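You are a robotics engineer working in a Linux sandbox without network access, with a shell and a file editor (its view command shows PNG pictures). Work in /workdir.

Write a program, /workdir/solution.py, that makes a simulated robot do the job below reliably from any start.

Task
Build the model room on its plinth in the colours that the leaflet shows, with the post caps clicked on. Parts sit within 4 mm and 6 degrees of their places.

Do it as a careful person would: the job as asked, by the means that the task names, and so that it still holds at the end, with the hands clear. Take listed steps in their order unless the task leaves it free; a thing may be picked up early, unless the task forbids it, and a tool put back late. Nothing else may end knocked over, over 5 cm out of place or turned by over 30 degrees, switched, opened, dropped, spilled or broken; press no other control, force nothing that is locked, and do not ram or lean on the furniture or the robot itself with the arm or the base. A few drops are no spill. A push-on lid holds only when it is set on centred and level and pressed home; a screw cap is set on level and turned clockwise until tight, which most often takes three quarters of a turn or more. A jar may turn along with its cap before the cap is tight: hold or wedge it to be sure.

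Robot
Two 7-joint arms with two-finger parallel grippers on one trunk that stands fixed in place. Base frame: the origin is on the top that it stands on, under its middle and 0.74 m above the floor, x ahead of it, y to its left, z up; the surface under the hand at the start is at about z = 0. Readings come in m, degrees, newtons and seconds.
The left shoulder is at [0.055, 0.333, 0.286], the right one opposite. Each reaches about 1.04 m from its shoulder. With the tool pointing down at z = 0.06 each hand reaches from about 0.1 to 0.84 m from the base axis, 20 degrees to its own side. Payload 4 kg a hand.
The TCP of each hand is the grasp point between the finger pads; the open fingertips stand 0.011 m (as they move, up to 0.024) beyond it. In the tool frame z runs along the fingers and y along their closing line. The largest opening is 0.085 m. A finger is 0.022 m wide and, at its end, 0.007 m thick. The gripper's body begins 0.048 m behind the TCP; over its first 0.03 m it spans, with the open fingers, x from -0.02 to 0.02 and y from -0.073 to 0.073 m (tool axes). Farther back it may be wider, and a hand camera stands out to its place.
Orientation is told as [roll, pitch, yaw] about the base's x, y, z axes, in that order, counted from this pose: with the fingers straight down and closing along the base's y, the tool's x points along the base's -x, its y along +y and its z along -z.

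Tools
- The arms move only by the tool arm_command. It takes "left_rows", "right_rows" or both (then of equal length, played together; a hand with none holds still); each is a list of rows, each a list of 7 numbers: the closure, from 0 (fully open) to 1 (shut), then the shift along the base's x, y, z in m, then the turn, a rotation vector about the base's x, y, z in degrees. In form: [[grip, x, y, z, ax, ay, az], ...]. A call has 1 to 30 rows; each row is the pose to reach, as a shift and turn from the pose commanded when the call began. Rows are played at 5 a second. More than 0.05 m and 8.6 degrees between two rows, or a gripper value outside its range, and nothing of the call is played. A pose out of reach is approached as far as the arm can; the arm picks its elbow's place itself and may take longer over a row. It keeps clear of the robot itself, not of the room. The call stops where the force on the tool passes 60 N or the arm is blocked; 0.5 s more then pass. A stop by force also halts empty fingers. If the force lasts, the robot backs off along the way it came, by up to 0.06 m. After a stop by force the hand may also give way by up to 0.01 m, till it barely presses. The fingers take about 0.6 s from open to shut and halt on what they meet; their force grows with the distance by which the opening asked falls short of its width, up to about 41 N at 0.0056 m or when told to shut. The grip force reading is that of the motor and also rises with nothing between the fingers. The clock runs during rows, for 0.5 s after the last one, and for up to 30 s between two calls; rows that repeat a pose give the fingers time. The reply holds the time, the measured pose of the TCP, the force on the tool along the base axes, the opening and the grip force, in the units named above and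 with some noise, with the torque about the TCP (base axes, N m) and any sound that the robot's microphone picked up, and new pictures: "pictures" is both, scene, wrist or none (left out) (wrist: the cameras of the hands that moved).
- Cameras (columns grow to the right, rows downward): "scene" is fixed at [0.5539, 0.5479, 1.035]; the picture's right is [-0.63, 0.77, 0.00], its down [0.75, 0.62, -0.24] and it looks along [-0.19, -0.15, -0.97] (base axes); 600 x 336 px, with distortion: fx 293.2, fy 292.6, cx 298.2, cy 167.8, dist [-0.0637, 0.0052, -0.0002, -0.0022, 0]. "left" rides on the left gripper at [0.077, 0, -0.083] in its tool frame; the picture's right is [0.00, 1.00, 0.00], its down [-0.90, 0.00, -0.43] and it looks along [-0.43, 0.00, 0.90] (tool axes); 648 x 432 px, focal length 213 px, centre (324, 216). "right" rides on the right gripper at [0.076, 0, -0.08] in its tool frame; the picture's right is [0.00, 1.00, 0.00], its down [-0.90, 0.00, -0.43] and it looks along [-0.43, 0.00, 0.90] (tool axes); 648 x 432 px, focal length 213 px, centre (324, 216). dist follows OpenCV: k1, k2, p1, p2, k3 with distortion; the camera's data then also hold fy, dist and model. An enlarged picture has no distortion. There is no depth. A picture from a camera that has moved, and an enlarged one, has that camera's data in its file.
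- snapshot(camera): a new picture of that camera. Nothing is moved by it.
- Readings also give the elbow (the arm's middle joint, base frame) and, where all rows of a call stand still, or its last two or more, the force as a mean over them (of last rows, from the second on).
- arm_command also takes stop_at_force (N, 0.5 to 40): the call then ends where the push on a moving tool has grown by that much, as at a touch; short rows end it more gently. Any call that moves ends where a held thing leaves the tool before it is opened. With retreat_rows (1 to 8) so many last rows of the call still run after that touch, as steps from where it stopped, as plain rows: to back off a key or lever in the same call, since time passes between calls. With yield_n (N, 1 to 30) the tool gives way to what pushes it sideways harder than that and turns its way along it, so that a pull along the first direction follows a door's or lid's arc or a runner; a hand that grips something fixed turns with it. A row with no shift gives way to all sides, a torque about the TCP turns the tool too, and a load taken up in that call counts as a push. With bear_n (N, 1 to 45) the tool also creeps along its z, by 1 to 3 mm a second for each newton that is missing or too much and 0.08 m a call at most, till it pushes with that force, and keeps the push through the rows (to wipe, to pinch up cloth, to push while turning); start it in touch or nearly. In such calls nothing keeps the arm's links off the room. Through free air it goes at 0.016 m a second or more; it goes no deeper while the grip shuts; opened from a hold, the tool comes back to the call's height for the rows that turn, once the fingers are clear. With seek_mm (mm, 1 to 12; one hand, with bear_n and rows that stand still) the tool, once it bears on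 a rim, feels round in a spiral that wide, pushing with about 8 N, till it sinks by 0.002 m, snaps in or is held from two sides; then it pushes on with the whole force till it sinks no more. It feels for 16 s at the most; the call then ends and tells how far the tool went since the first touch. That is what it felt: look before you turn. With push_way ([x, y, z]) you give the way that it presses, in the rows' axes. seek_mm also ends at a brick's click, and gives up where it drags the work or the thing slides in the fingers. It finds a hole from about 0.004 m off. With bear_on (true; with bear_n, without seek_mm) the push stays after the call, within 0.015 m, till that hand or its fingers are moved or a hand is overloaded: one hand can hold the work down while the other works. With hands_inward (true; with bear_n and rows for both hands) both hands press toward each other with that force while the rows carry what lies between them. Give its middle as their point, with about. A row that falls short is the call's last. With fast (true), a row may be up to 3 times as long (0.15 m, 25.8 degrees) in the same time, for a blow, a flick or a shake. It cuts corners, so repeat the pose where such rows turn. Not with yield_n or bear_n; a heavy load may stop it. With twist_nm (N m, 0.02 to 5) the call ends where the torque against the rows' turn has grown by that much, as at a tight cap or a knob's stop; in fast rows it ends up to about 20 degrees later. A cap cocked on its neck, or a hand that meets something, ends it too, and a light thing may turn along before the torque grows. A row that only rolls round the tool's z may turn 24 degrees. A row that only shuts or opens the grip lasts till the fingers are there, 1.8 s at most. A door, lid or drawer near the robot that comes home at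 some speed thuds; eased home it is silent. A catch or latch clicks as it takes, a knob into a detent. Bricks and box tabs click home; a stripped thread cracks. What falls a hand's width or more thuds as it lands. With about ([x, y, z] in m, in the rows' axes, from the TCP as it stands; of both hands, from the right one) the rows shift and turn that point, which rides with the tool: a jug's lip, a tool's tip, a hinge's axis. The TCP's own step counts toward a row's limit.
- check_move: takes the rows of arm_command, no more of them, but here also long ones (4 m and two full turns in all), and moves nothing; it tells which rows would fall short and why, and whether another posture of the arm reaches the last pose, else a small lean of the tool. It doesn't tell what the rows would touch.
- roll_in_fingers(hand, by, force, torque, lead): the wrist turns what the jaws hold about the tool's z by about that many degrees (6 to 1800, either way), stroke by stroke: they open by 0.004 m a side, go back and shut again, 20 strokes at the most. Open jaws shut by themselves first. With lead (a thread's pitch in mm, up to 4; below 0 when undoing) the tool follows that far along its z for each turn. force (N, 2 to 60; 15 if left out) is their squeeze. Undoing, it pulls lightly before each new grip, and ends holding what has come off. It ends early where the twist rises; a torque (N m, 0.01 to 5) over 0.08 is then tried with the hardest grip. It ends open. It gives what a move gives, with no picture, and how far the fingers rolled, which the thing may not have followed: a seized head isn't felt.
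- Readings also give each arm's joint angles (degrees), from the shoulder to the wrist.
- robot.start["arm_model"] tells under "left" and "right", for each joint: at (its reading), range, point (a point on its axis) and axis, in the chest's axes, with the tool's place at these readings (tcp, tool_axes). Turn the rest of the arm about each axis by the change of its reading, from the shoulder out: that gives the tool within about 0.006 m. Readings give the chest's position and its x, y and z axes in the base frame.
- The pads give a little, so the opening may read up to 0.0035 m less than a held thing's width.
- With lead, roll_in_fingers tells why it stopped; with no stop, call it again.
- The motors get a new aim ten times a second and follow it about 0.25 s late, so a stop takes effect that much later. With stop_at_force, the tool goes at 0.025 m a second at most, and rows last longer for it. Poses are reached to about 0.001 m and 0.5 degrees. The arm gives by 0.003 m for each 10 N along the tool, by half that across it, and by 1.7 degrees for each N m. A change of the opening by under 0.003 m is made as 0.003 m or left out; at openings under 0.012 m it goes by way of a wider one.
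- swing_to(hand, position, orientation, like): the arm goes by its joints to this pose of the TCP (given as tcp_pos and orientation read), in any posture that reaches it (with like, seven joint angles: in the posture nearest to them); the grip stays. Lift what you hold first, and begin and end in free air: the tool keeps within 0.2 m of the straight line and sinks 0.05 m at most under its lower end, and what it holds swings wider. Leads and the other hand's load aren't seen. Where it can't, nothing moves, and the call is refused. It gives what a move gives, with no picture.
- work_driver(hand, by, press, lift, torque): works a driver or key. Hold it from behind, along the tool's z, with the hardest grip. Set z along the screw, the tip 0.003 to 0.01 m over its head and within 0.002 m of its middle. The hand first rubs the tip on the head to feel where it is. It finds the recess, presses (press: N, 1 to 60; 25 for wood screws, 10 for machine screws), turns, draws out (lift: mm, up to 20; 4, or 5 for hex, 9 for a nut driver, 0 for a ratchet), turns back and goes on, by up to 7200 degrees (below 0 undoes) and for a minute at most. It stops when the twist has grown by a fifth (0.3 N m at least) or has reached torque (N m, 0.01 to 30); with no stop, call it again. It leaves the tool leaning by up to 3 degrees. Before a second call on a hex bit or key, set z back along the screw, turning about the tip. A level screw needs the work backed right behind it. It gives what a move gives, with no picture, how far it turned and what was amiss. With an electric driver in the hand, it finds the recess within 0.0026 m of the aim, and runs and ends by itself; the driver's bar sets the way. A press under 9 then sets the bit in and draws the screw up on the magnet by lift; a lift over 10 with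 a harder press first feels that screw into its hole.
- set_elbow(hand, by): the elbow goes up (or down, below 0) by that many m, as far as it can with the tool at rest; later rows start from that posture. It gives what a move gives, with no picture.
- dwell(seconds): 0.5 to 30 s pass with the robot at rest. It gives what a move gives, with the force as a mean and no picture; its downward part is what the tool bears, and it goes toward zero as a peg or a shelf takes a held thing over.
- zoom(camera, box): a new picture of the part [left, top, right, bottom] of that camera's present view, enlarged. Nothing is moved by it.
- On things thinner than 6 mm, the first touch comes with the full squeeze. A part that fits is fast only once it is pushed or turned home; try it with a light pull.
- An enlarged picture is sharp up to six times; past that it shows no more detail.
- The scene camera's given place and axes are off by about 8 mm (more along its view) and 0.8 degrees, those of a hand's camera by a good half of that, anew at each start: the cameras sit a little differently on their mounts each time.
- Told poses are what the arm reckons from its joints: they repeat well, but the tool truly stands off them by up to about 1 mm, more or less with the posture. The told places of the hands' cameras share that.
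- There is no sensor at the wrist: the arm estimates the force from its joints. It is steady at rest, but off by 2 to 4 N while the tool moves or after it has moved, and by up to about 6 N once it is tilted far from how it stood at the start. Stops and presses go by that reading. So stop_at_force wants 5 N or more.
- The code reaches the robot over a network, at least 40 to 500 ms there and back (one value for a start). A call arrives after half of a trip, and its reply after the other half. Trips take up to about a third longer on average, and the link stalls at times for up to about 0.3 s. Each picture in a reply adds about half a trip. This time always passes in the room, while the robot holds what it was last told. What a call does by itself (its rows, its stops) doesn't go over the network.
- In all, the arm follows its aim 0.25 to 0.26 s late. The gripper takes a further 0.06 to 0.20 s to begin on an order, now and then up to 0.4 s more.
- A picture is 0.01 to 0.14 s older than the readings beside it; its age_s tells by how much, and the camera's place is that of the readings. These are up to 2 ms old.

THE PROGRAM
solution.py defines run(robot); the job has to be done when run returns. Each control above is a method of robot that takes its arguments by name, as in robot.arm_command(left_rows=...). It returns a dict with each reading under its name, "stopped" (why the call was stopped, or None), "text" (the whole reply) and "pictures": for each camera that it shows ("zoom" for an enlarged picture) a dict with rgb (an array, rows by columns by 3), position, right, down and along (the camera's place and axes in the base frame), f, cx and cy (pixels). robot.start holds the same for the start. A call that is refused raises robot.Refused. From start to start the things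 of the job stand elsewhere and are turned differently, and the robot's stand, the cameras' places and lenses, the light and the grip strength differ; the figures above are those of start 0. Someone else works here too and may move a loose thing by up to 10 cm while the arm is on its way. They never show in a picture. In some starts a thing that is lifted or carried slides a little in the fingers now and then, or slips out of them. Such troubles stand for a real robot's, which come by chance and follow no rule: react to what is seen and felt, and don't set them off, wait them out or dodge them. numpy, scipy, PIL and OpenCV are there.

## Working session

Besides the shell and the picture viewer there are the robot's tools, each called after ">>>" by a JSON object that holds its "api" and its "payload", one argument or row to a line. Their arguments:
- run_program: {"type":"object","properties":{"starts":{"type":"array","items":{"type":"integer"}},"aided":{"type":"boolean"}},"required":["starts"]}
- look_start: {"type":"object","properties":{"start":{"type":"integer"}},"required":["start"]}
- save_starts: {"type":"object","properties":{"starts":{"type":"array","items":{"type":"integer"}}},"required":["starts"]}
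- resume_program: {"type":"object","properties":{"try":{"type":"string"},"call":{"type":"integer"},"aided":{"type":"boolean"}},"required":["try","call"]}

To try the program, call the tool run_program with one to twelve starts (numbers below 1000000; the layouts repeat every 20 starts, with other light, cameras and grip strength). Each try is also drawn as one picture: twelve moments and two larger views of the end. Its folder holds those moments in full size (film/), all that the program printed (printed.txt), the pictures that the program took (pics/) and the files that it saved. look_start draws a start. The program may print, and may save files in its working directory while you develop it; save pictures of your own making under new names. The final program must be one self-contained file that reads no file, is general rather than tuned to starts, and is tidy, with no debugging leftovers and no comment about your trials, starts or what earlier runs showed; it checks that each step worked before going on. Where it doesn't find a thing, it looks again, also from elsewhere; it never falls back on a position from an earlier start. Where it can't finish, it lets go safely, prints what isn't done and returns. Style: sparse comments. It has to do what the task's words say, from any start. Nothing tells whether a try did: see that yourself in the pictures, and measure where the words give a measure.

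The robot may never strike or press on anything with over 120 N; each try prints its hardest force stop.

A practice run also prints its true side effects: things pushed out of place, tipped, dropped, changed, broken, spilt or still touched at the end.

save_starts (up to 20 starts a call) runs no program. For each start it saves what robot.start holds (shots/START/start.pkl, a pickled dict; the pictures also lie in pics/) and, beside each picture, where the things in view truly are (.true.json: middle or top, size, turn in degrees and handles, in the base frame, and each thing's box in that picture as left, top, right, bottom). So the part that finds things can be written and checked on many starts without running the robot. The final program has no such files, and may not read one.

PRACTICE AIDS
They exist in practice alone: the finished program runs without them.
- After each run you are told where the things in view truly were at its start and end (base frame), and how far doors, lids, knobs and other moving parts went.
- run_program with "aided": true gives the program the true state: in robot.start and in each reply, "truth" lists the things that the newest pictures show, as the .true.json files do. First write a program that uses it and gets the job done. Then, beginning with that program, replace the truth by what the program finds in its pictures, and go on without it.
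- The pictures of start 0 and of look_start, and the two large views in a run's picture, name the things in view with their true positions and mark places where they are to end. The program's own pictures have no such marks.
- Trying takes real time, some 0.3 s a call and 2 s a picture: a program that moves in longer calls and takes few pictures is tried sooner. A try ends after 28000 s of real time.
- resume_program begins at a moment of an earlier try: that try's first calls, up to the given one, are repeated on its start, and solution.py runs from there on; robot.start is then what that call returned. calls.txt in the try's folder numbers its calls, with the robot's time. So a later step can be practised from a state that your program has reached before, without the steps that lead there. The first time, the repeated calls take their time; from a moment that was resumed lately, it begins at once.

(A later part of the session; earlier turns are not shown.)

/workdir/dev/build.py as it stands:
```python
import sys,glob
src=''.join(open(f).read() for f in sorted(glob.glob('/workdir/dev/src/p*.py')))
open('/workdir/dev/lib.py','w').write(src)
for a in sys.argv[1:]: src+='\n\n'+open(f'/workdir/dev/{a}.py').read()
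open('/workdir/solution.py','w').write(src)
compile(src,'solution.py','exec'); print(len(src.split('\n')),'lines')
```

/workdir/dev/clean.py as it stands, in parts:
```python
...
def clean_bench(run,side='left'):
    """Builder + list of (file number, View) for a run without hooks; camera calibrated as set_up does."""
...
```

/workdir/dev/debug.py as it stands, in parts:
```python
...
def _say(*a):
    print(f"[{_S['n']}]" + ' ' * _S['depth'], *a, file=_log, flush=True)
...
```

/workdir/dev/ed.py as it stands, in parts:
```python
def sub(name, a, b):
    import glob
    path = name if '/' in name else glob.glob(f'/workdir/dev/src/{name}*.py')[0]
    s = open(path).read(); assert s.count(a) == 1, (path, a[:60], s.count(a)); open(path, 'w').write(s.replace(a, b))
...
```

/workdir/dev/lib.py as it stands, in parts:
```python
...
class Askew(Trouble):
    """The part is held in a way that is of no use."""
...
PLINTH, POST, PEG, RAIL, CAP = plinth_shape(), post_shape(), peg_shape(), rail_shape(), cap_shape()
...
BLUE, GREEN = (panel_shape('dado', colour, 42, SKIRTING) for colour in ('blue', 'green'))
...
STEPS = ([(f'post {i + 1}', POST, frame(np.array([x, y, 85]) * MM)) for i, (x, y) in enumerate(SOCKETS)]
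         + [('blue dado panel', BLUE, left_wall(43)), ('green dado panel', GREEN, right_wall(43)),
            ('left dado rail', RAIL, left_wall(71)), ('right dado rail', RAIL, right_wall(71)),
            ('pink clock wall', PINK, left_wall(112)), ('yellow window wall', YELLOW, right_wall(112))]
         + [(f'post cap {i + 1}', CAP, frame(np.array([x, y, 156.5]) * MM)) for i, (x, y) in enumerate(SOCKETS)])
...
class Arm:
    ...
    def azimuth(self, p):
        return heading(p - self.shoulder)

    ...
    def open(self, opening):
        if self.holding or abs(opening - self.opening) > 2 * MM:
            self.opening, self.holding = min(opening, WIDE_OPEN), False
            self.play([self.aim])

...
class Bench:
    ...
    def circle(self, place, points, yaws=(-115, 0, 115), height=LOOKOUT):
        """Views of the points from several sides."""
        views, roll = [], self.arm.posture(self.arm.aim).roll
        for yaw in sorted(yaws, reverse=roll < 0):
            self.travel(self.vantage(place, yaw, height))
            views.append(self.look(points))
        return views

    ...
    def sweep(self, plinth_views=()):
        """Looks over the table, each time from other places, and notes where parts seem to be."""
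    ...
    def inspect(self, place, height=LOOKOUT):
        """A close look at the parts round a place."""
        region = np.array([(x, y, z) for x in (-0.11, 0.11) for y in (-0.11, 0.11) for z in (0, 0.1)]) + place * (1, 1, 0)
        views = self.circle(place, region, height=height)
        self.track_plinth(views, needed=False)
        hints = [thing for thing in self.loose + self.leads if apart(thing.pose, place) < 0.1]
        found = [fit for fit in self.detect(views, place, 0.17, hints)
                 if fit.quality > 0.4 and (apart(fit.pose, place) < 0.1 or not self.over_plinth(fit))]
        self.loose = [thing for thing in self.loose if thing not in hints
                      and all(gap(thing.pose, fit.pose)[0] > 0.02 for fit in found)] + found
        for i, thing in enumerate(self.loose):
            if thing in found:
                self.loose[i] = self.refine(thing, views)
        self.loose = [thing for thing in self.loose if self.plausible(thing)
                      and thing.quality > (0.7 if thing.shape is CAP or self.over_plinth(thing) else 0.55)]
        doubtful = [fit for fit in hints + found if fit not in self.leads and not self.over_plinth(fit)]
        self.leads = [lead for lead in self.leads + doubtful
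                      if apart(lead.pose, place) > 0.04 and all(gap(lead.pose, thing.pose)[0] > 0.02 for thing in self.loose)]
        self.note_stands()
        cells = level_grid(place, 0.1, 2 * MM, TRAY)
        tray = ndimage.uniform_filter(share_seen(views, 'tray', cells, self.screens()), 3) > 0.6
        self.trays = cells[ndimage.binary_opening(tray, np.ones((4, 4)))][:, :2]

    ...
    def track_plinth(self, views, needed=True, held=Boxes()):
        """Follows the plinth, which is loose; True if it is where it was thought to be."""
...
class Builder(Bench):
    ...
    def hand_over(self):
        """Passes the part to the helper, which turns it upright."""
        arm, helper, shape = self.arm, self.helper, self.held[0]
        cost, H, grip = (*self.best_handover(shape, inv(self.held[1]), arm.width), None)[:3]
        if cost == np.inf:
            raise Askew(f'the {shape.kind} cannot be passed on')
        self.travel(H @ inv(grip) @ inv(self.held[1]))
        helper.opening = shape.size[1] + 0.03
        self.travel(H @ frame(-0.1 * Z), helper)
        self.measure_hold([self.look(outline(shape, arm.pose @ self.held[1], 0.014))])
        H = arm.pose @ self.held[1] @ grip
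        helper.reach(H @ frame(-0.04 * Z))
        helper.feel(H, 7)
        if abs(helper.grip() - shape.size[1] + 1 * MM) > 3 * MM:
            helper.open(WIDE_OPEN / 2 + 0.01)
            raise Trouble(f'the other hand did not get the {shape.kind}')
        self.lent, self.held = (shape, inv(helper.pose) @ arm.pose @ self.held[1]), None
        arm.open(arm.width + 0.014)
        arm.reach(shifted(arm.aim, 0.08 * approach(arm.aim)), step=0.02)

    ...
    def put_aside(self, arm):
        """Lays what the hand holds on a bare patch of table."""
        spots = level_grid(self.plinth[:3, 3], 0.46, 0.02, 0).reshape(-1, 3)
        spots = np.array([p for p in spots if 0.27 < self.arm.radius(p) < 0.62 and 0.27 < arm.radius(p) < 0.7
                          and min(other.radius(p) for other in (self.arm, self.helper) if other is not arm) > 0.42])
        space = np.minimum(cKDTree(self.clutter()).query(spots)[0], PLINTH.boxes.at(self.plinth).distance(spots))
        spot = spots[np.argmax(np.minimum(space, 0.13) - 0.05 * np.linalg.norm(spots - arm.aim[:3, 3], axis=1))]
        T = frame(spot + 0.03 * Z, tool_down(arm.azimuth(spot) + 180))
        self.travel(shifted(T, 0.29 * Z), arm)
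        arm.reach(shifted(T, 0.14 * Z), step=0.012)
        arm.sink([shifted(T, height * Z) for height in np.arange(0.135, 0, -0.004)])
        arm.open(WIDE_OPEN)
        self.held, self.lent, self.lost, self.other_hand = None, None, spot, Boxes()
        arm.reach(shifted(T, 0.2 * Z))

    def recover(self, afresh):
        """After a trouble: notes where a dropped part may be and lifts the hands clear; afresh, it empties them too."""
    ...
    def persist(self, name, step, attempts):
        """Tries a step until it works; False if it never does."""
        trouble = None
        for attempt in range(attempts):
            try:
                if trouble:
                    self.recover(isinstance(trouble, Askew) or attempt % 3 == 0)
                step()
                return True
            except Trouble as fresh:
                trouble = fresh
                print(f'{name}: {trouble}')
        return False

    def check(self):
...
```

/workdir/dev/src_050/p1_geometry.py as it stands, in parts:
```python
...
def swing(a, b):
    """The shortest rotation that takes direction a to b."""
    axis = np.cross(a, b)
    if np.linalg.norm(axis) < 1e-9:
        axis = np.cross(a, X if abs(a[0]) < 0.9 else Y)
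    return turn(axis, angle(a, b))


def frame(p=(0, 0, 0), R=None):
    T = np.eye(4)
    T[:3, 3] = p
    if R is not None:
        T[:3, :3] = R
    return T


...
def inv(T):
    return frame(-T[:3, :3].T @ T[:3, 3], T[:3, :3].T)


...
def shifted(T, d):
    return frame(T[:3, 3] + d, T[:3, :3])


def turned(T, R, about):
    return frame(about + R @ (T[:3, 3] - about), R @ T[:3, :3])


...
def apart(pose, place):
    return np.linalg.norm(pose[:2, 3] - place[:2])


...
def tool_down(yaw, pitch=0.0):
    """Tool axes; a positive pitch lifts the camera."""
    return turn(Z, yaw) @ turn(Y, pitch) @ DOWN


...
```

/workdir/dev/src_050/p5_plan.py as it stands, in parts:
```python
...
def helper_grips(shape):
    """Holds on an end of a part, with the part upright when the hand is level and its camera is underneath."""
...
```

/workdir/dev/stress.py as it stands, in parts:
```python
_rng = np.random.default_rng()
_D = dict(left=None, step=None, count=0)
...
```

```bash
cd /workdir && cat dev/src/p4_arm.py; cat dev/mkresume.py; cat dev/resume.py; cat dev/stress.py
```

```text
# ---------------------------------------------------------------- the arms

class Link:
    """The robot with its latest readings."""

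    def __init__(self, robot):
        self.robot, self.now, self.clicks = robot, dict(robot.start), 0

    def call(self, tool, **arguments):
        try:
            reply = getattr(self.robot, tool)(**arguments)
        except self.robot.Refused as refusal:
            raise Trouble(f'{tool} was refused: {refusal}') from refusal
        if 'left_tcp_pos' in reply:
            self.now = reply
        self.clicks += any(sound in str(reply.get('heard')) for sound in ('snap', 'click'))
        return reply


def split_pose(R):
    """Tool axes as a lean (a rotation vector) and a yaw."""
    lean = swing(-Z, R[:, 2])
    return rotvec(lean), heading(lean.T @ R @ DOWN @ X)


def join_pose(lean, yaw):
    return turn(lean, np.linalg.norm(lean)) @ tool_down(yaw)


# In degrees: the bends of elbow and wrist, the last joint, and what is left before the wrist would bend backward.
Posture = collections.namedtuple('Posture', 'bend flex roll unflipped elbow')


class Arm:
    def __init__(self, link, side):
        self.link, self.side, self.mirror = link, side, 1 if side == 'left' else -1
        start = link.robot.start
        model = start['arm_model'][side]
        joints = np.array(model['point']) + start['chest position']
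        self.shoulder = np.array([*joints[0, :2], joints[1, 2]])
        self.upper, self.fore = np.linalg.norm(joints[3] - joints[1]), np.linalg.norm(joints[5] - joints[3])
        self.wrist = np.linalg.norm(np.array(model['tcp']) - model['point'][5])
        self.aim, self.settled, self.stuck = self.pose, 1, False
        self.opening, self.holding = WIDE_OPEN, False
        self.camera = Camera(start['pictures'][side], self.pose)
        self.rigid = wrist_boxes() + CAMERA_HOUSING.at(self.camera.mount)
        self.rigid_skin = self.rigid.skin(14 * MM)
        self.skins = {}

    def reading(self, name):
        return np.array(self.link.now[f'{self.side}_{name}'], float)

    @property
    def pose(self):
        R = Rotation.from_euler('xyz', self.reading('orientation'), degrees=True).as_matrix()
        return frame(self.reading('tcp_pos'), R @ DOWN)

    @property
    def width(self):
        return float(self.reading('grip_width'))

    def front(self):
        """The fingers and the palm as they stand."""
        return (finger_boxes(self.width) + palm_boxes(self.width)).at(self.pose)

    def skin(self, opening):
        """Points on the fingers, and on the rest of the hand."""
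        key = round(opening / MM)
        if key not in self.skins:
            self.skins[key] = (finger_boxes(key * MM).skin(4.5 * MM),
                               np.vstack([palm_boxes(key * MM).skin(10 * MM), self.rigid_skin]))
        return self.skins[key]

    def radius(self, p):
        return np.linalg.norm((p - self.shoulder)[:2])

    def azimuth(self, p):
        return heading(p - self.shoulder)

    def posture(self, T):
        """The arm with the tool at this pose and the elbow up."""
        tool = T[:3, 2]
        reach = T[:3, 3] - self.wrist * tool - self.shoulder
        d = np.linalg.norm(reach)
        bend = np.degrees(np.arccos(np.clip((d * d - self.upper ** 2 - self.fore ** 2) / (2 * self.upper * self.fore), -1, 1)))
        rise = np.arccos(np.clip((d * d + self.upper ** 2 - self.fore ** 2) / (2 * d * self.upper), -1, 1))
        hinge = unit(np.cross(Z, reach))
        elbow = self.upper * (np.cos(rise) * reach + np.sin(rise) * np.cross(reach, hinge)) / d
        forearm = unit(reach - elbow)
        flexing = np.cross(forearm, tool)
        axis = unit(flexing + 0.25 * hinge)
        roll = np.degrees(np.arctan2(-axis @ T[:3, 0], -axis @ T[:3, 1]))
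        unflipped = 6 + np.degrees(flexing @ hinge + np.linalg.norm(np.cross(flexing, hinge)))
        return Posture(bend, angle(forearm, tool), roll, unflipped, self.shoulder + elbow)

    def ease(self, T):
        """Degrees left to the nearest joint limit; below 0 the pose is out of reach."""
        bend, flex, roll, unflipped, _ = self.posture(T)
        return min(2 * (141.5 - bend), bend - 18, 112 - flex, 163 - abs(roll), unflipped)

    def rows(self, poses):
        closure = 1.0 if self.holding else 1 - self.opening / WIDE_OPEN
        return [[float(v) for v in (closure, *(T[:3, 3] - self.aim[:3, 3]), *rotvec(T[:3, :3] @ self.aim[:3, :3].T))]
                for T in poses]

    def line(self, goals, step=0.04):
        return [T for a, b in zip([self.aim, *goals], goals) for T in steps(a, b, step)]

    def play(self, poses, **options):
        """Plays the poses; False where the arm was stopped."""
        while poses:
            count = 30
            for i, T in enumerate(poses[:30]):
                if gap(self.aim, T)[1] > 165:
                    count = i
                    break
            batch, poses, begun = poses[:count], poses[count:], self.aim
            reply = self.link.call('arm_command', **{f'{self.side}_rows': self.rows(batch)}, pictures='none', **options)
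            self.track(reply, begun, batch, 'bear_n' in options)
            if self.holding and (self.width < 3 * MM or 'left the tool' in str(reply['stopped'])):
                self.holding, self.opening = False, self.width
                raise Dropped('the part slipped out of the fingers')
            if reply['stopped'] or (poses and np.any(np.greater(gap(self.aim, poses[0]), (0.049, 8.5)))):
                return False
        return True

    def track(self, reply, begun, batch, pressing):
        """Keeps an estimate of the commanded pose, which the rows count from."""
        pose = self.pose
        if "row's line" in str(reply['stopped']):
            along = [blend(a, b, t) for a, b in zip([begun] + batch, batch) for t in np.linspace(0, 1, 21)]
            self.aim, self.settled = min(along, key=lambda T: np.linalg.norm(T[:3, 3] - pose[:3, 3])), 1
        elif reply['stopped'] or pressing or np.any(np.greater(gap(pose, batch[-1]), (4 * MM, 2))):
            self.aim, self.settled = pose, 0
        elif np.linalg.norm(self.reading('wrist_force')) > 5.5:
            self.aim = batch[-1]
        else:
            self.settled += 1
            self.aim = blend(batch[-1], pose, max(0.25, 1 / self.settled))

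    def move(self, *goals, step=0.04, **options):
        return self.play(self.line(goals, step), **options)

    def reach(self, *goals, step=0.04, **options):
        """Moves and makes sure that the hand got there."""
        if not self.move(*goals, step=step, **options) or np.any(np.greater(gap(self.pose, goals[-1]), (5 * MM, 3))):
            raise Trouble(f'the {self.side} hand did not get where it was sent')

    def feel(self, goal, force, step=0.004):
        """Moves slowly; False where it meets something first."""
        return self.move(goal, step=step, stop_at_force=force)

    def touch(self, goal):
        """Goes on to the goal; True where it comes to bear on something first. A stop may be false, so it is tested."""
        way = unit(goal[:3, 3] - self.aim[:3, 3])
        for _ in range(5):
            self.feel(goal, 7)
            stopped = self.pose
            if (goal - stopped)[:3, 3] @ way < 2 * MM:
                return False
            self.move(shifted(self.aim, 2 * MM * way))
            if (self.pose - stopped)[:3, 3] @ way < 1.2 * MM:
                break
        return True

    def sink(self, goals):
        """Goes down by way of the goals; False once the hand lags, which shows a touch sooner than the force does."""
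        lag = 0.0
        for i, goal in enumerate(goals):
            height, asked = self.pose[2, 3], self.aim[2, 3] - goal[2, 3]
            free = self.feel(goal, 9)
            lag += (i > 0) * (asked - height + self.pose[2, 3])
            if not free or lag > 1.3 * MM:
                return False
        return True

    def seek(self):
        self.play([self.aim] * 2, bear_n=12, seek_mm=3, push_way=[0, 0, -1])

    def tip(self):
        return apply(self.pose, fingertip(self.width) * Z)

    def press(self, force, over):
        """Pushes down from a touch, up to that force or a click, with the fingertips kept over a point.

        The arm gives sideways under load, so each step steers it back. Returns how high the fingertips stood at the end.
        """
        start, clicks = shifted(self.aim, (over - self.tip()) * (1, 1, 0)), self.link.clicks
        for _ in range(24):
            aside = np.clip(0.7 * (over - self.tip()), -MM, MM) + self.aim[:3, 3] - start[:3, 3]
            goal = shifted(start, np.r_[np.clip(aside[:2], -8 * MM, 8 * MM), self.aim[2, 3] - start[2, 3] - 2.5 * MM])
            if not self.play([goal]):
                break
            self.aim = goal
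            if self.link.clicks > clicks or self.reading('wrist_force')[2] > force:
                break
        height = self.tip()[2]
        self.move(start, shifted(start, 0.025 * Z), step=0.008)
        return height

    def open(self, opening):
        if self.holding or abs(opening - self.opening) > 2 * MM:
            self.opening, self.holding = min(opening, WIDE_OPEN), False
            self.play([self.aim])

    def grip(self):
        self.opening = 0.0
        self.play([self.aim])
        self.holding = self.width > 3 * MM
        return self.width

    def route(self, start, goal, winding):
        """A way in front of the arm's own column and clear of the trunk, with the yaw wound the given way."""
        (lean0, yaw0), (lean1, yaw1) = split_pose(start[:3, :3]), split_pose(goal[:3, :3])
        out0, out1 = self.azimuth(start[:3, 3]), self.azimuth(goal[:3, 3])
        twist = wrap(yaw1 - yaw0)
        twist -= winding * 360 * np.sign(twist)
        n = int(np.ceil(max(gap(start, goal)[0] / 0.036, np.hypot(twist, np.linalg.norm(lean1 - lean0)) / 7.6, 1)))
        poses = []
        for t in np.arange(1, n + 1) / n:
            p = start[:3, 3] + t * (goal[:3, 3] - start[:3, 3])
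            if abs(out1 - out0) > 120:
                radius = (1 - t) * self.radius(start[:3, 3]) + t * self.radius(goal[:3, 3])
                p[:2] = (self.shoulder + radius * bearing(out0 + t * (out1 - out0)))[:2]
            for axis, radius in ((self.shoulder, 0.27), (np.zeros(3), 0.15)):
                p = kept_off(p, axis, min(apart(start, axis), apart(goal, axis), radius))
            poses.append(frame(p, join_pose(lean0 + t * (lean1 - lean0), yaw0 + t * twist)))
        return poses

    def winding(self, start, goal):
        """0 or 1: the way round that keeps the last joint off its stop."""
        joint = self.reading('joint angles')[6] * self.mirror
        first = self.posture(start).roll
        if abs(first) > 120 and abs(joint) > 100 and gap(start, self.aim)[1] < 30 and first * joint < 0:
            first -= 360 * np.sign(first)
        ends = []
        for winding in (0, 1):
            rolls = [first] + [self.posture(T).roll for T in self.route(start, goal, winding)[::-3][::-1]]
            ends.append(abs(np.unwrap(rolls, period=360)[-1]))
        return int(ends[1] < ends[0])

    def sag(self):
        return self.posture(self.pose).elbow[2] - self.reading('elbow')[2]

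    def twisted(self):
        """Near its own column the arm may drift into a posture that runs a joint against its stop."""
        joints = self.reading('joint angles')
        flipped = joints[1] < -20 and abs(joints[0] * self.mirror + self.azimuth(self.aim[:3, 3])) > 90
        return self.stuck or flipped or abs(joints[0]) > 150 or self.sag() > 0.12

    def untwist(self):
        """Swings back to the usual posture, high up and with the upper arm upright, where the hand hardly has to move."""
        self.stuck = False
        self.move(shifted(self.aim, max(0.0, 0.35 - self.aim[2, 3]) * Z))
        for out in (np.clip(self.azimuth(self.aim[:3, 3]), -15, 15), 35 * self.mirror):
            wrist = self.shoulder + 0.305 * bearing(out) + 0.375 * Z
            goal = frame(wrist + self.wrist * self.aim[:3, 2], self.aim[:3, :3])
            roll = self.posture(goal).roll
            goal = turned(goal, turn(Z, roll - np.clip(roll, -120, 120)), wrist)
            self.move(*self.route(self.aim, goal, self.winding(self.aim, goal)))
            bend, flex, roll = self.posture(goal)[:3]
            with contextlib.suppress(Trouble):
                self.link.call('swing_to', hand=self.side, position=goal[:3, 3].tolist(),
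                               orientation=Rotation.from_matrix(goal[:3, :3] @ DOWN).as_euler('xyz', degrees=True).tolist(),
                               like=np.array([-out * self.mirror, 0, 0, bend, 0, flex, roll * self.mirror]).tolist())
                self.aim, self.settled = self.pose, 0
                return

    def raise_elbow(self):
        if self.sag() > 0.05:
            self.link.call('set_elbow', hand=self.side, by=float(self.sag()))
            self.settled = 0
# mkresume.py RUN CALL [last step index] : solution.py = debug build that goes on from that moment (hands must be empty)
import sys,pickle,subprocess,numpy as np
run,call=sys.argv[1],int(sys.argv[2]); last=int(sys.argv[3]) if len(sys.argv)>3 else 12
m=[m for m in pickle.load(open(f'/workdir/runs/{run}/meta.pkl','rb')) if m['n']>call][0]
L=lambda a:f'np.array({np.array(a).tolist()})'
open('/workdir/dev/resume.py','w').write(f'''
def _run(robot):
    robot.start['pictures'] = {{s: robot.snapshot(camera=s)['pictures'][s] for s in ('left', 'right')}}
    job = Builder(robot)
    if {m['side']=='right'}: job.arm, job.helper = job.helper, job.arm
    job.arm.camera.error, job.arm.camera.balance = {L(m['error'])}, {L(m['balance'])}.astype(np.float32)
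    job.plinth = job.station = {L(m['plinth'])}
    job.built = {{n: (s, T) for n, s, T in STEPS if n in {m['built']}}}
    job.arm.opening = job.arm.width
    job.sweep()
    for step in STEPS[:{last}]:
        if step[0] not in job.built and not job.persist(step[0], functools.partial(job.do, *step), 12):
            break
    job.persist('hands', job.leave, 3)
''')
subprocess.run(['python3','/workdir/dev/build.py','debug','resume'])

def _run(robot):
    robot.start['pictures'] = {s: robot.snapshot(camera=s)['pictures'][s] for s in ('left', 'right')}
    job = Builder(robot)
    if False: job.arm, job.helper = job.helper, job.arm
    job.arm.camera.error, job.arm.camera.balance = np.array([[0.9999573498277955, 0.008401522559471826, 0.003835745566919353, -0.002846349960709239], [-0.008414122735869693, 0.999959218937093, 0.0032807013433755416, 0.0023601445840055195], [-0.0038080262547908355, -0.003312835854881925, 0.9999872619461916, 0.0028324102524282134], [0.0, 0.0, 0.0, 1.0]]), np.array([0.9375951290130615, 1.0114942789077759, 1.0584192276000977]).astype(np.float32)
    job.plinth = job.station = np.array([[-0.9992058043204103, -0.03983315351336926, -0.0010394679316369352, 0.3602661750914084], [0.03983325004950325, -0.9992063385304826, -7.23256498058278e-05, 0.38084410892464965], [-0.0010357619872791283, -0.0001136735951265626, 0.9999994571375619, -3.368123695619079e-06], [0.0, 0.0, 0.0, 1.0]])
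    job.built = {n: (s, T) for n, s, T in STEPS if n in ['post 1', 'post 2', 'post 3', 'blue dado panel', 'green dado panel', 'left dado rail']}
    job.arm.opening = job.arm.width
    job.sweep()
    for step in STEPS[:7]:
        if step[0] not in job.built and not job.persist(step[0], functools.partial(job.do, *step), 12):
            break
    job.persist('hands', job.leave, 3)
_rng = np.random.default_rng()
_D = dict(left=None, step=None, count=0)
_take_up, _play, _do = Builder.take_up, Arm.play, Builder.do
def _marked_do(self, name, *a):
    if name != _D['step']:
        _D['step'], _D['want'] = name, _rng.random() < 0.36
    return _do(self, name, *a)
Builder.do = _marked_do
_pick2 = Builder.pick
def _marked_pick(self, *a):
    _pick2(self, *a)
    if _D.get('want') and not self.lent:
        _D['want'], _D['left'] = False, (int(_rng.integers(2, 4)) if _rng.random() < 0.35 else int(_rng.integers(4, 26)))
Builder.pick = _marked_pick
def _dropping_play(self, poses, **options):
    if _D['left'] is None or not self.holding or options:
        return _play(self, poses, **options)
    if len(poses) < _D['left'] and (len(poses) < 5 or _D['left'] < 4):
        _D['left'] -= len(poses)
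        return _play(self, poses)
    k = min(_D['left'], len(poses)); _D['left'] = None
    if k > 3: _play(self, poses[:k - 3])
    last = poses[max(0, k - 3):k]; rows = self.rows(last); begun = self.aim
    rows[-1][0] = 1 - (self.width + 0.006) / WIDE_OPEN
    self.track(self.link.call('arm_command', **{f'{self.side}_rows': rows}, pictures='none'), begun, last, False)
    _say('STRESS drop at', _v(self.pose[:3, 3], d=0))
    self.holding, self.opening = False, self.width
    raise Dropped('the part slipped out of the fingers')
Arm.play = _dropping_play
```

```bash
cd /workdir && cat dev/clean.py dev/t105.py; grep -n "def helper_grips" -A14 dev/src/p5_plan.py; grep -n "def tool_down" -A6 dev/src/p1_geometry.py; grep -n "def turned" -A4 dev/src/p1_geometry.py; sed -n 170,215p runs/050_start344/calls.txt | cut -c1-110
```

```text
from t90 import *
import os
def clean_bench(run,side='left'):
    """Builder + list of (file number, View) for a run without hooks; camera calibrated as set_up does."""
    d=f'/workdir/runs/{run}'
    st=pickle.load(open(f'/workdir/shots/{int(run.split("start")[1])%20}/start.pkl','rb'))
    r=FakeRobot(); r.start=st; b=Builder(r)
    if side=='right': b.arm,b.helper=b.helper,b.arm
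    fs=sorted((f for f in glob.glob(d+'/pics/*.png') if '/000_' not in f),key=lambda f:int(f.split('/')[-1].split('_')[0]))
    cam=b.arm.camera
    def view(i,w=.085):
        p=readpic(fs[i]); tool=told_pose(p)@inv(cam.mount)
        v=View(p,cam,(finger_boxes(w)+palm_boxes(w)).at(tool)); v.tool=tool; return v
    k=next(i for i,f in enumerate(fs) if 'zoom' in f)
    g=plinth_guesses(view(k-1))[0][1]; vs=[view(i) for i in range(k,k+4)]
    balance_on_plinth(vs,g); fit=Fit(PLINTH,g,vs,ON_TABLE,reach=(16,12,9,7,5)+FINE,camera=cam)
    b.plinth=Fit(PLINTH,fit.pose,vs+[view(i) for i in range(k+4,k+11)],ON_TABLE,reach=FINE,camera=cam).pose
    return b,fs,view
from clean import *
b,fs,view=clean_bench('050_start344')
b.built={k:(s,T) for k,s,T in STEPS[:4]}
views=[view(i) for i in (58,59,60)]; place=np.array([.384,.338,0])
known=b.structure(); hull=Hull(views,{'green'},place,.17,BORDER.at(b.plinth)+known)
cs=clusters(hull.cells('green'),3)
for c in cs[:3]: print(len(c),c.mean(0).round(3),np.ptp(c@main_axes(c).T,axis=0).round(3),len(panel_guesses(GREEN,c)))
show(b.detect(views,place,.17))
scr=known+PLINTH.boxes.at(b.plinth)
for s in (90,-90):
    f=Fit(GREEN,frame((.363,.36,.025),turn(Z,-137)@turn(X,s)),views,leeway(8,15),scr); show([f]); print(f.match,surface(GREEN,f.pose,views,scr))
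for v in views:
    px=v.project(np.array([[.363,.36,.028]]))[0]; c=sample(v.smooth(),px); print(c,cv2.cvtColor(c[None],cv2.COLOR_RGB2HSV),sample(v.tint('green'),px))
tile([v.rgb[...,::-1] for v in views]+[cv2.cvtColor((v.tint('green')*255).astype(np.uint8),cv2.COLOR_GRAY2BGR) for v in views],3)
107:def helper_grips(shape):
108-    """Holds on an end of a part, with the part upright when the hand is level and its camera is underneath."""
109-    if shape is POST:
110-        grip = Grip(shape, axes(Y, X), (0, 0, -42), 10, 22)
111-    else:
112-        grip = Grip(shape, axes(Y, X), (-65, 0, 0), 36, shape.size[1] / MM)
113-    return [flip @ grip.tool for flip in shape.flips]
114-
115-
116-def approach(T):
117-    """The way out from a grip: as nearly upward as the pads allow."""
118-    return unit(Z - T[2, 1] * T[:3, 1])
119-
120-
121-def hand_turns(arm, point):
122:def tool_down(yaw, pitch=0.0):
123-    """Tool axes; a positive pitch lifts the camera."""
124-    return turn(Z, yaw) @ turn(Y, pitch) @ DOWN
125-
126-
127-CORNERS = np.array(list(itertools.product((-1.0, 1.0), repeat=3)))
128-
94:def turned(T, R, about):
95-    return frame(about + R @ (T[:3, 3] - about), R @ T[:3, :3])
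96-
97-
98-def gap(A, B):
170 436.2 s arm_command
171 437.1 s arm_command
172 438.4 s arm_command
173 439.6 s arm_command
174 442.9 s arm_command
175 443.1 s zoom
176 447.6 s arm_command
177 447.8 s zoom
178 452.2 s arm_command
179 452.5 s zoom
180 459.2 s arm_command
181 459.5 s snapshot
182 461.7 s arm_command
183 461.9 s snapshot
184 464.3 s arm_command
185 464.6 s snapshot
186 466.8 s arm_command
187 467.0 s snapshot
188 469.4 s arm_command
189 469.6 s snapshot
190 471.9 s arm_command
191 472.2 s snapshot
192 474.4 s arm_command
193 474.6 s snapshot
194 476.9 s arm_command
195 477.1 s snapshot
196 479.4 s arm_command
197 479.6 s snapshot
198 481.8 s arm_command
199 482.1 s snapshot
200 502.4 s arm_command
201 505.6 s arm_command
202 505.8 s zoom
203 510.2 s arm_command
204 510.4 s zoom
205 514.9 s arm_command
206 515.1 s zoom
207 519.3 s arm_command
208 519.6 s zoom
209 524.0 s arm_command
210 524.3 s zoom
211 528.7 s arm_command
212 529.0 s zoom
213 535.6 s arm_command
214 535.8 s snapshot
215 538.3 s arm_command
```

```bash
cd /workdir/dev && cat > e100.py <<'EOF'
from ed import *
sub('p7', """        self.lent, self.held = (shape, inv(helper.pose) @ arm.pose @ self.held[1]), None
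""", """        hold = inv(helper.pose) @ arm.pose @ self.held[1]
        hold = turned(hold, swing(hold[:3, 1], np.sign(hold[1, 1]) * Y), np.zeros(3))
        self.lent, self.held = (shape, shifted(hold, -hold[1, 3] * Y)), None  # the jaws centre it
""")
sub('p7', """        T = frame(spot + 0.03 * Z, tool_down(arm.azimuth(spot) + 180))
""", """        R = tool_down(arm.azimuth(spot) + 180, 45 * (arm is self.helper))  # held by its end, a part is to fall flat
        T = frame(spot + 0.03 * Z - 0.07 * R[:, 2] * (1, 1, 0), R)
""")
sub('p7', """        trouble = None
        for attempt in range(attempts):
            try:
                if trouble:
                    self.recover(isinstance(trouble, Askew) or attempt % 3 == 0)
                step()
                return True
            except Trouble as fresh:
                trouble = fresh
                print(f'{name}: {trouble}')
        return False
""", """        afresh, troubles = False, collections.Counter()
        for attempt in range(attempts):
            try:
                if attempt:
                    self.recover(afresh)
                step()
                return True
            except Trouble as trouble:
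                troubles[str(trouble)] += 1
                afresh = isinstance(trouble, Askew) or troubles[str(trouble)] % 3 == 0
                print(f'{name}: {trouble}')
        return False
""")
sub('p6', """        views = self.circle(place, region, height=height)
        self.track_plinth(views, needed=False)
        hints = [thing for thing in self.loose + self.leads if apart(thing.pose, place) < 0.1]
""", """        hints = [thing for thing in self.loose + self.leads if apart(thing.pose, place) < 0.1]
        self.leads = [lead for lead in self.leads if apart(lead.pose, place) > 0.04]
        views = self.circle(place, region, height=height)
        self.track_plinth(views, needed=False)
""")
EOF
python3 e100.py && cd .. && python3 dev/build.py && sed -n 1,45p dev/src/p5_plan.py && grep -n "def axes" -A4 dev/src/p1_geometry.py && cd dev && cat > t106.py <<'EOF'
from clean import *
b,fs,view=clean_bench('050_start344')
L=lambda a:f'np.array({np.array(a).tolist()})'
open('resume.py','w').write(f'''
def _run(robot):
    robot.start['pictures'] = {{s: robot.snapshot(camera=s)['pictures'][s] for s in ('left', 'right')}}
    job = Builder(robot)
    job.arm.camera.error, job.arm.camera.balance = {L(b.arm.camera.error)}, {L(b.arm.camera.balance)}.astype(np.float32)
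    job.plinth = job.station = {L(b.plinth)}
    job.built = {{n: (s, T) for n, s, T in STEPS[:4]}}
    job.arm.opening = job.arm.width
    job.lost = np.array([.384,.338,0])
    job.sweep()
    for step in STEPS[:5]:
        if step[0] not in job.built and not job.persist(step[0], functools.partial(job.do, *step), 12):
            break
    job.persist('hands', job.leave, 3)
''')
print(b.plinth.round(3))
for s in (RAIL,GREEN,POST):
    for g in helper_grips(s)[:1]: print(inv(g).round(3))
EOF
python3 t106.py; cat ../runs/050_start344/printed.txt | head
```

```text
2257 lines


# ---------------------------------------------------------------- choosing how to hold a part

TRAY, BARE_TRAY = 9.5 * MM, 7 * MM  # with its ribs, and without


def cheapest(options):
    return min(options, key=lambda option: option[0], default=(np.inf, None))


class Room:
    """What a hand has to keep clear of: boxes, the table, and patches of tray near the work."""

    def __init__(self, boxes, trays=None, tray_height=TRAY):
        self.boxes, self.trays, self.tray_height = boxes, trays, tray_height

    def around(self, point, tray_height=TRAY):
        return Room(self.boxes.near(point, 0.4), self.trays, tray_height)

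    def along(self, shift):
        """What is in the way of a hand that is to go on by this shift."""
        return Room(sum(((self.boxes + TRUNK).at(frame(-share * shift)) for share in (0, 0.7, 1.4)), Boxes()))

    def height(self, points):
        above = points[:, 2].copy()
        low = above < TRAY + 4 * MM
        if self.trays and low.any():
            above[low] -= self.tray_height * (self.trays.query(points[low, :2])[0] < 2.5 * MM)
        return above.min()

    def distance(self, points, limit=0.03):
        low, high = points.min(0) - limit, points.max(0) + limit
        extent = np.einsum('nij,nj->ni', np.abs(self.boxes.R), self.boxes.half)
        least = limit
        for i in np.flatnonzero(np.all((self.boxes.centre + extent > low) & (self.boxes.centre - extent < high), 1)):
            near = points[np.all(np.abs(points - self.boxes.centre[i]) < extent[i] + least, 1)]
            if len(near):
                least = min(least, self.boxes.only(i).distance(near).min())
        return least

    def strain(self, arm, T, opening, way=Z, rises=(0, 0.02, 0.05)):
        """The cost of bringing the hand to this pose along the way; infinite where it cannot be there."""
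        ease = arm.ease(T)
        if ease < 1:
76:def axes(y, z):
77-    z = unit(z)
78-    y = unit(y - (y @ z) * z)
79-    return np.column_stack([np.cross(y, z), y, z])
80-
[[-0.743  0.669 -0.001  0.366]
 [-0.669 -0.743  0.     0.359]
 [-0.001  0.001  1.     0.   ]
 [ 0.     0.     0.     1.   ]]
[[ 0.     0.    -1.     0.   ]
 [ 0.     1.     0.     0.   ]
 [ 1.     0.     0.     0.053]
 [ 0.     0.     0.     1.   ]]
[[ 0.     0.    -1.     0.   ]
 [ 0.     1.     0.     0.   ]
 [ 1.     0.     0.     0.053]
 [ 0.     0.     0.     1.   ]]
[[ 0.     0.    -1.    -0.042]
 [ 0.     1.     0.     0.   ]
 [ 1.     0.     0.     0.014]
 [ 0.     0.     0.     1.   ]]
green dado panel: the part slipped out of the fingers
green dado panel: no green dado was found
green dado panel: no green dado was found
green dado panel: no green dado was found
green dado panel: no green dado was found
green dado panel: no green dado was found
green dado panel: no green dado was found
green dado panel: no green dado was found
green dado panel: no green dado was found
green dado panel: no green dado was found
```

```bash
cd /workdir && python3 dev/build.py debug resume && tail -22 solution.py | cut -c1-140
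```

```text
2407 lines
    _S['truth'] = robot.start.get('truth') or []
    try:
        _run(robot)
    except Exception:
        _say(_tb.format_exc()[-1500:]); print('failed')
    _pk.dump(_meta, open('meta.pkl', 'wb'))



def _run(robot):
    robot.start['pictures'] = {s: robot.snapshot(camera=s)['pictures'][s] for s in ('left', 'right')}
    job = Builder(robot)
    job.arm.camera.error, job.arm.camera.balance = np.array([[0.9999954538927641, 0.0024930941487209383, 0.0016960764634193594, 0.0005776492
    job.plinth = job.station = np.array([[-0.7431611634228402, 0.6691118470192613, -0.000906288300474725, 0.36628578244441923], [-0.66911225
    job.built = {n: (s, T) for n, s, T in STEPS[:4]}
    job.arm.opening = job.arm.width
    job.lost = np.array([.384,.338,0])
    job.sweep()
    for step in STEPS[:5]:
        if step[0] not in job.built and not job.persist(step[0], functools.partial(job.do, *step), 12):
            break
    job.persist('hands', job.leave, 3)
```

>>> {"api": "resume_program", "payload": {
  "try": "050_start344",
  "call": 178,
  "aided": true
}}

```text
start 344: the program ran to its end; ended at 619 s after 75 calls; force stops 0; side effects: none; picture: runs/051_start344/film.png
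truly, at the start (base frame, m): model plinth middle [0.366, 0.36, 0.011], turned -138.0 degrees; grooved post middle [0.28, 0.536, 0.085], turned 90.0 degrees; grooved post middle [0.28, 0.59, 0.085], turned 90.0 degrees; grooved post middle [0.28, 0.644, 0.085], turned 90.0 degrees; green dado panel middle [0.403, 0.077, 0.029], turned 85.0 degrees; blue dado panel middle [0.447, 0.073, 0.029], turned 85.0 degrees; dado rail middle [0.395, 0.59, 0.015], turned 90.0 degrees; dado rail middle [0.44, 0.59, 0.015], turned 90.0 degrees; yellow window wall middle [0.272, 0.088, 0.042], turned 85.0 degrees; pink clock wall middle [0.359, 0.08, 0.042], turned 85.0 degrees; post cap middle [0.34, 0.534, 0.017], turned 90.0 degrees; post cap middle [0.34, 0.59, 0.017], turned 90.0 degrees; post cap middle [0.34, 0.646, 0.017], turned 90.0 degrees; grey window wall middle [0.316, 0.084, 0.042], turned 85.0 degrees; wall panel rack middle [0.359, 0.08, 0.01], turned 85.0 degrees; pump barrel middle [0.19, -0.1, 0.048], turned 90.0 degrees
truly, at the end (base frame, m): model plinth middle [0.366, 0.36, 0.011], turned -138.0 degrees; grooved post middle [0.361, 0.258, 0.08], turned -138.0 degrees; grooved post middle [0.372, 0.462, 0.08], turned -138.0 degrees; grooved post middle [0.468, 0.355, 0.08], turned -48.0 degrees; green dado panel middle [0.414, 0.306, 0.043], turned -138.0 degrees; blue dado panel middle [0.42, 0.408, 0.043], turned 132.0 degrees; dado rail middle [0.395, 0.59, 0.015], turned 90.0 degrees; dado rail middle [0.44, 0.59, 0.015], turned 90.0 degrees; yellow window wall middle [0.272, 0.088, 0.042], turned 85.0 degrees; pink clock wall middle [0.359, 0.08, 0.042], turned 85.0 degrees; post cap middle [0.34, 0.534, 0.017], turned 90.0 degrees; post cap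 middle [0.34, 0.59, 0.017], turned 90.0 degrees; post cap middle [0.34, 0.646, 0.017], turned 90.0 degrees; dose collar middle [0.23, -0.255, 0.007], turned 90.0 degrees; plunger knob middle [0.227, -0.18, 0.013], turned 90.0 degrees; grey window wall middle [0.316, 0.084, 0.042], turned 85.0 degrees
```

```bash
cd /workdir && cut -c1-170 runs/051_start344/log.txt | grep -v "^ *look\|^ *fit" | head -40; python3 dev/build.py
```

```text
[14] sweep -> cap/go1.11(341,645) cap/go1.10(341,589) cap/go1.09(341,533) dado/gr1.06(363,359) rail/wh1.06(441,589) rail/wh1.03(396,589) wall/ye1.02(272,88) wall/pi0.95(3
[14] do =========== green dado panel t=470 cpu=23
[20]  inspect -> 
       dado/gre q1.06 s0.88 n359 (362.9,358.7,25.4)y43.1t90.0 true(363,360,25)y-137t90
[20]  pick dado/gre q1.06 s0.88 n359 (362.9,358.7,25.4)y43.1t90.0 true(363,360,25)y-137t90 grip(0,-21,0) pitch90 cost0.8 open58
[25]  pick -> w0.042
[26]  hand_over 
[30]   measure_hold -> dado/gre q1.10 s0.93 n100 (379.3,153.3,280.8)y-90.7t89.9 true(380,154,280)y89t90 hold(-0.5,0.0,20.2)(-0.3,-127.0,-126.6)
[35]  hand_over -> w0.056 0.006
[35]  take_back 
[36]   pick (379.1,153.5,279.6) true(379,154,281)y90t0 grip(0,0,20) pitch0 cost1.2 open22
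[41]   pick -> w0.006
[42]  take_back -> w0.006 0.026
[48]  measure_hold -> dado/gre q1.04 s0.80 n102 (385.1,339.3,197.0)y-138.1t2.3 true(386,340,201)y-138t2 hold(0.7,0.5,20.5)(-0.1,2.2,0.0)
[48]  measure_pegs -> (-72.2,72.0) (72.0,72.0)
[57]  slide_in -> True tcp(413.7,306.0,87.8) seat(414.1,306.0,63.6) (0.024,) true(415,307,70)y-138t0
[65]  find_in_place -> off(0.2,-0.2,0.0)t0.8 seat(414.5,305.5,43.0) true(414,306,43)y-138t0
[71]  press_home -> -0.4 clicks0 true(414,306,43)y-138t0
[71]  measure_pegs -> (-72.2,71.8) (71.9,71.7) (-72.3,-72.1)
2257 lines
```

```bash
cd /workdir && cat >> dev/stress.py <<'EOF'
_take_back = Builder.take_back
def _spoilt_take_back(self, target):
    if _D['count'] < 1 and _rng.random() < 0.5:
        _D['count'] += 1
        _say('STRESS askew in take_back')
        raise Askew('forced')
    return _take_back(self, target)
Builder.take_back = _spoilt_take_back
EOF
sed -i 's/_rng.random() < 0.36/_rng.random() < 0.25/' dev/stress.py && cp -r dev/src dev/src_052 && python3 dev/build.py debug stress
```

```text
2430 lines
```

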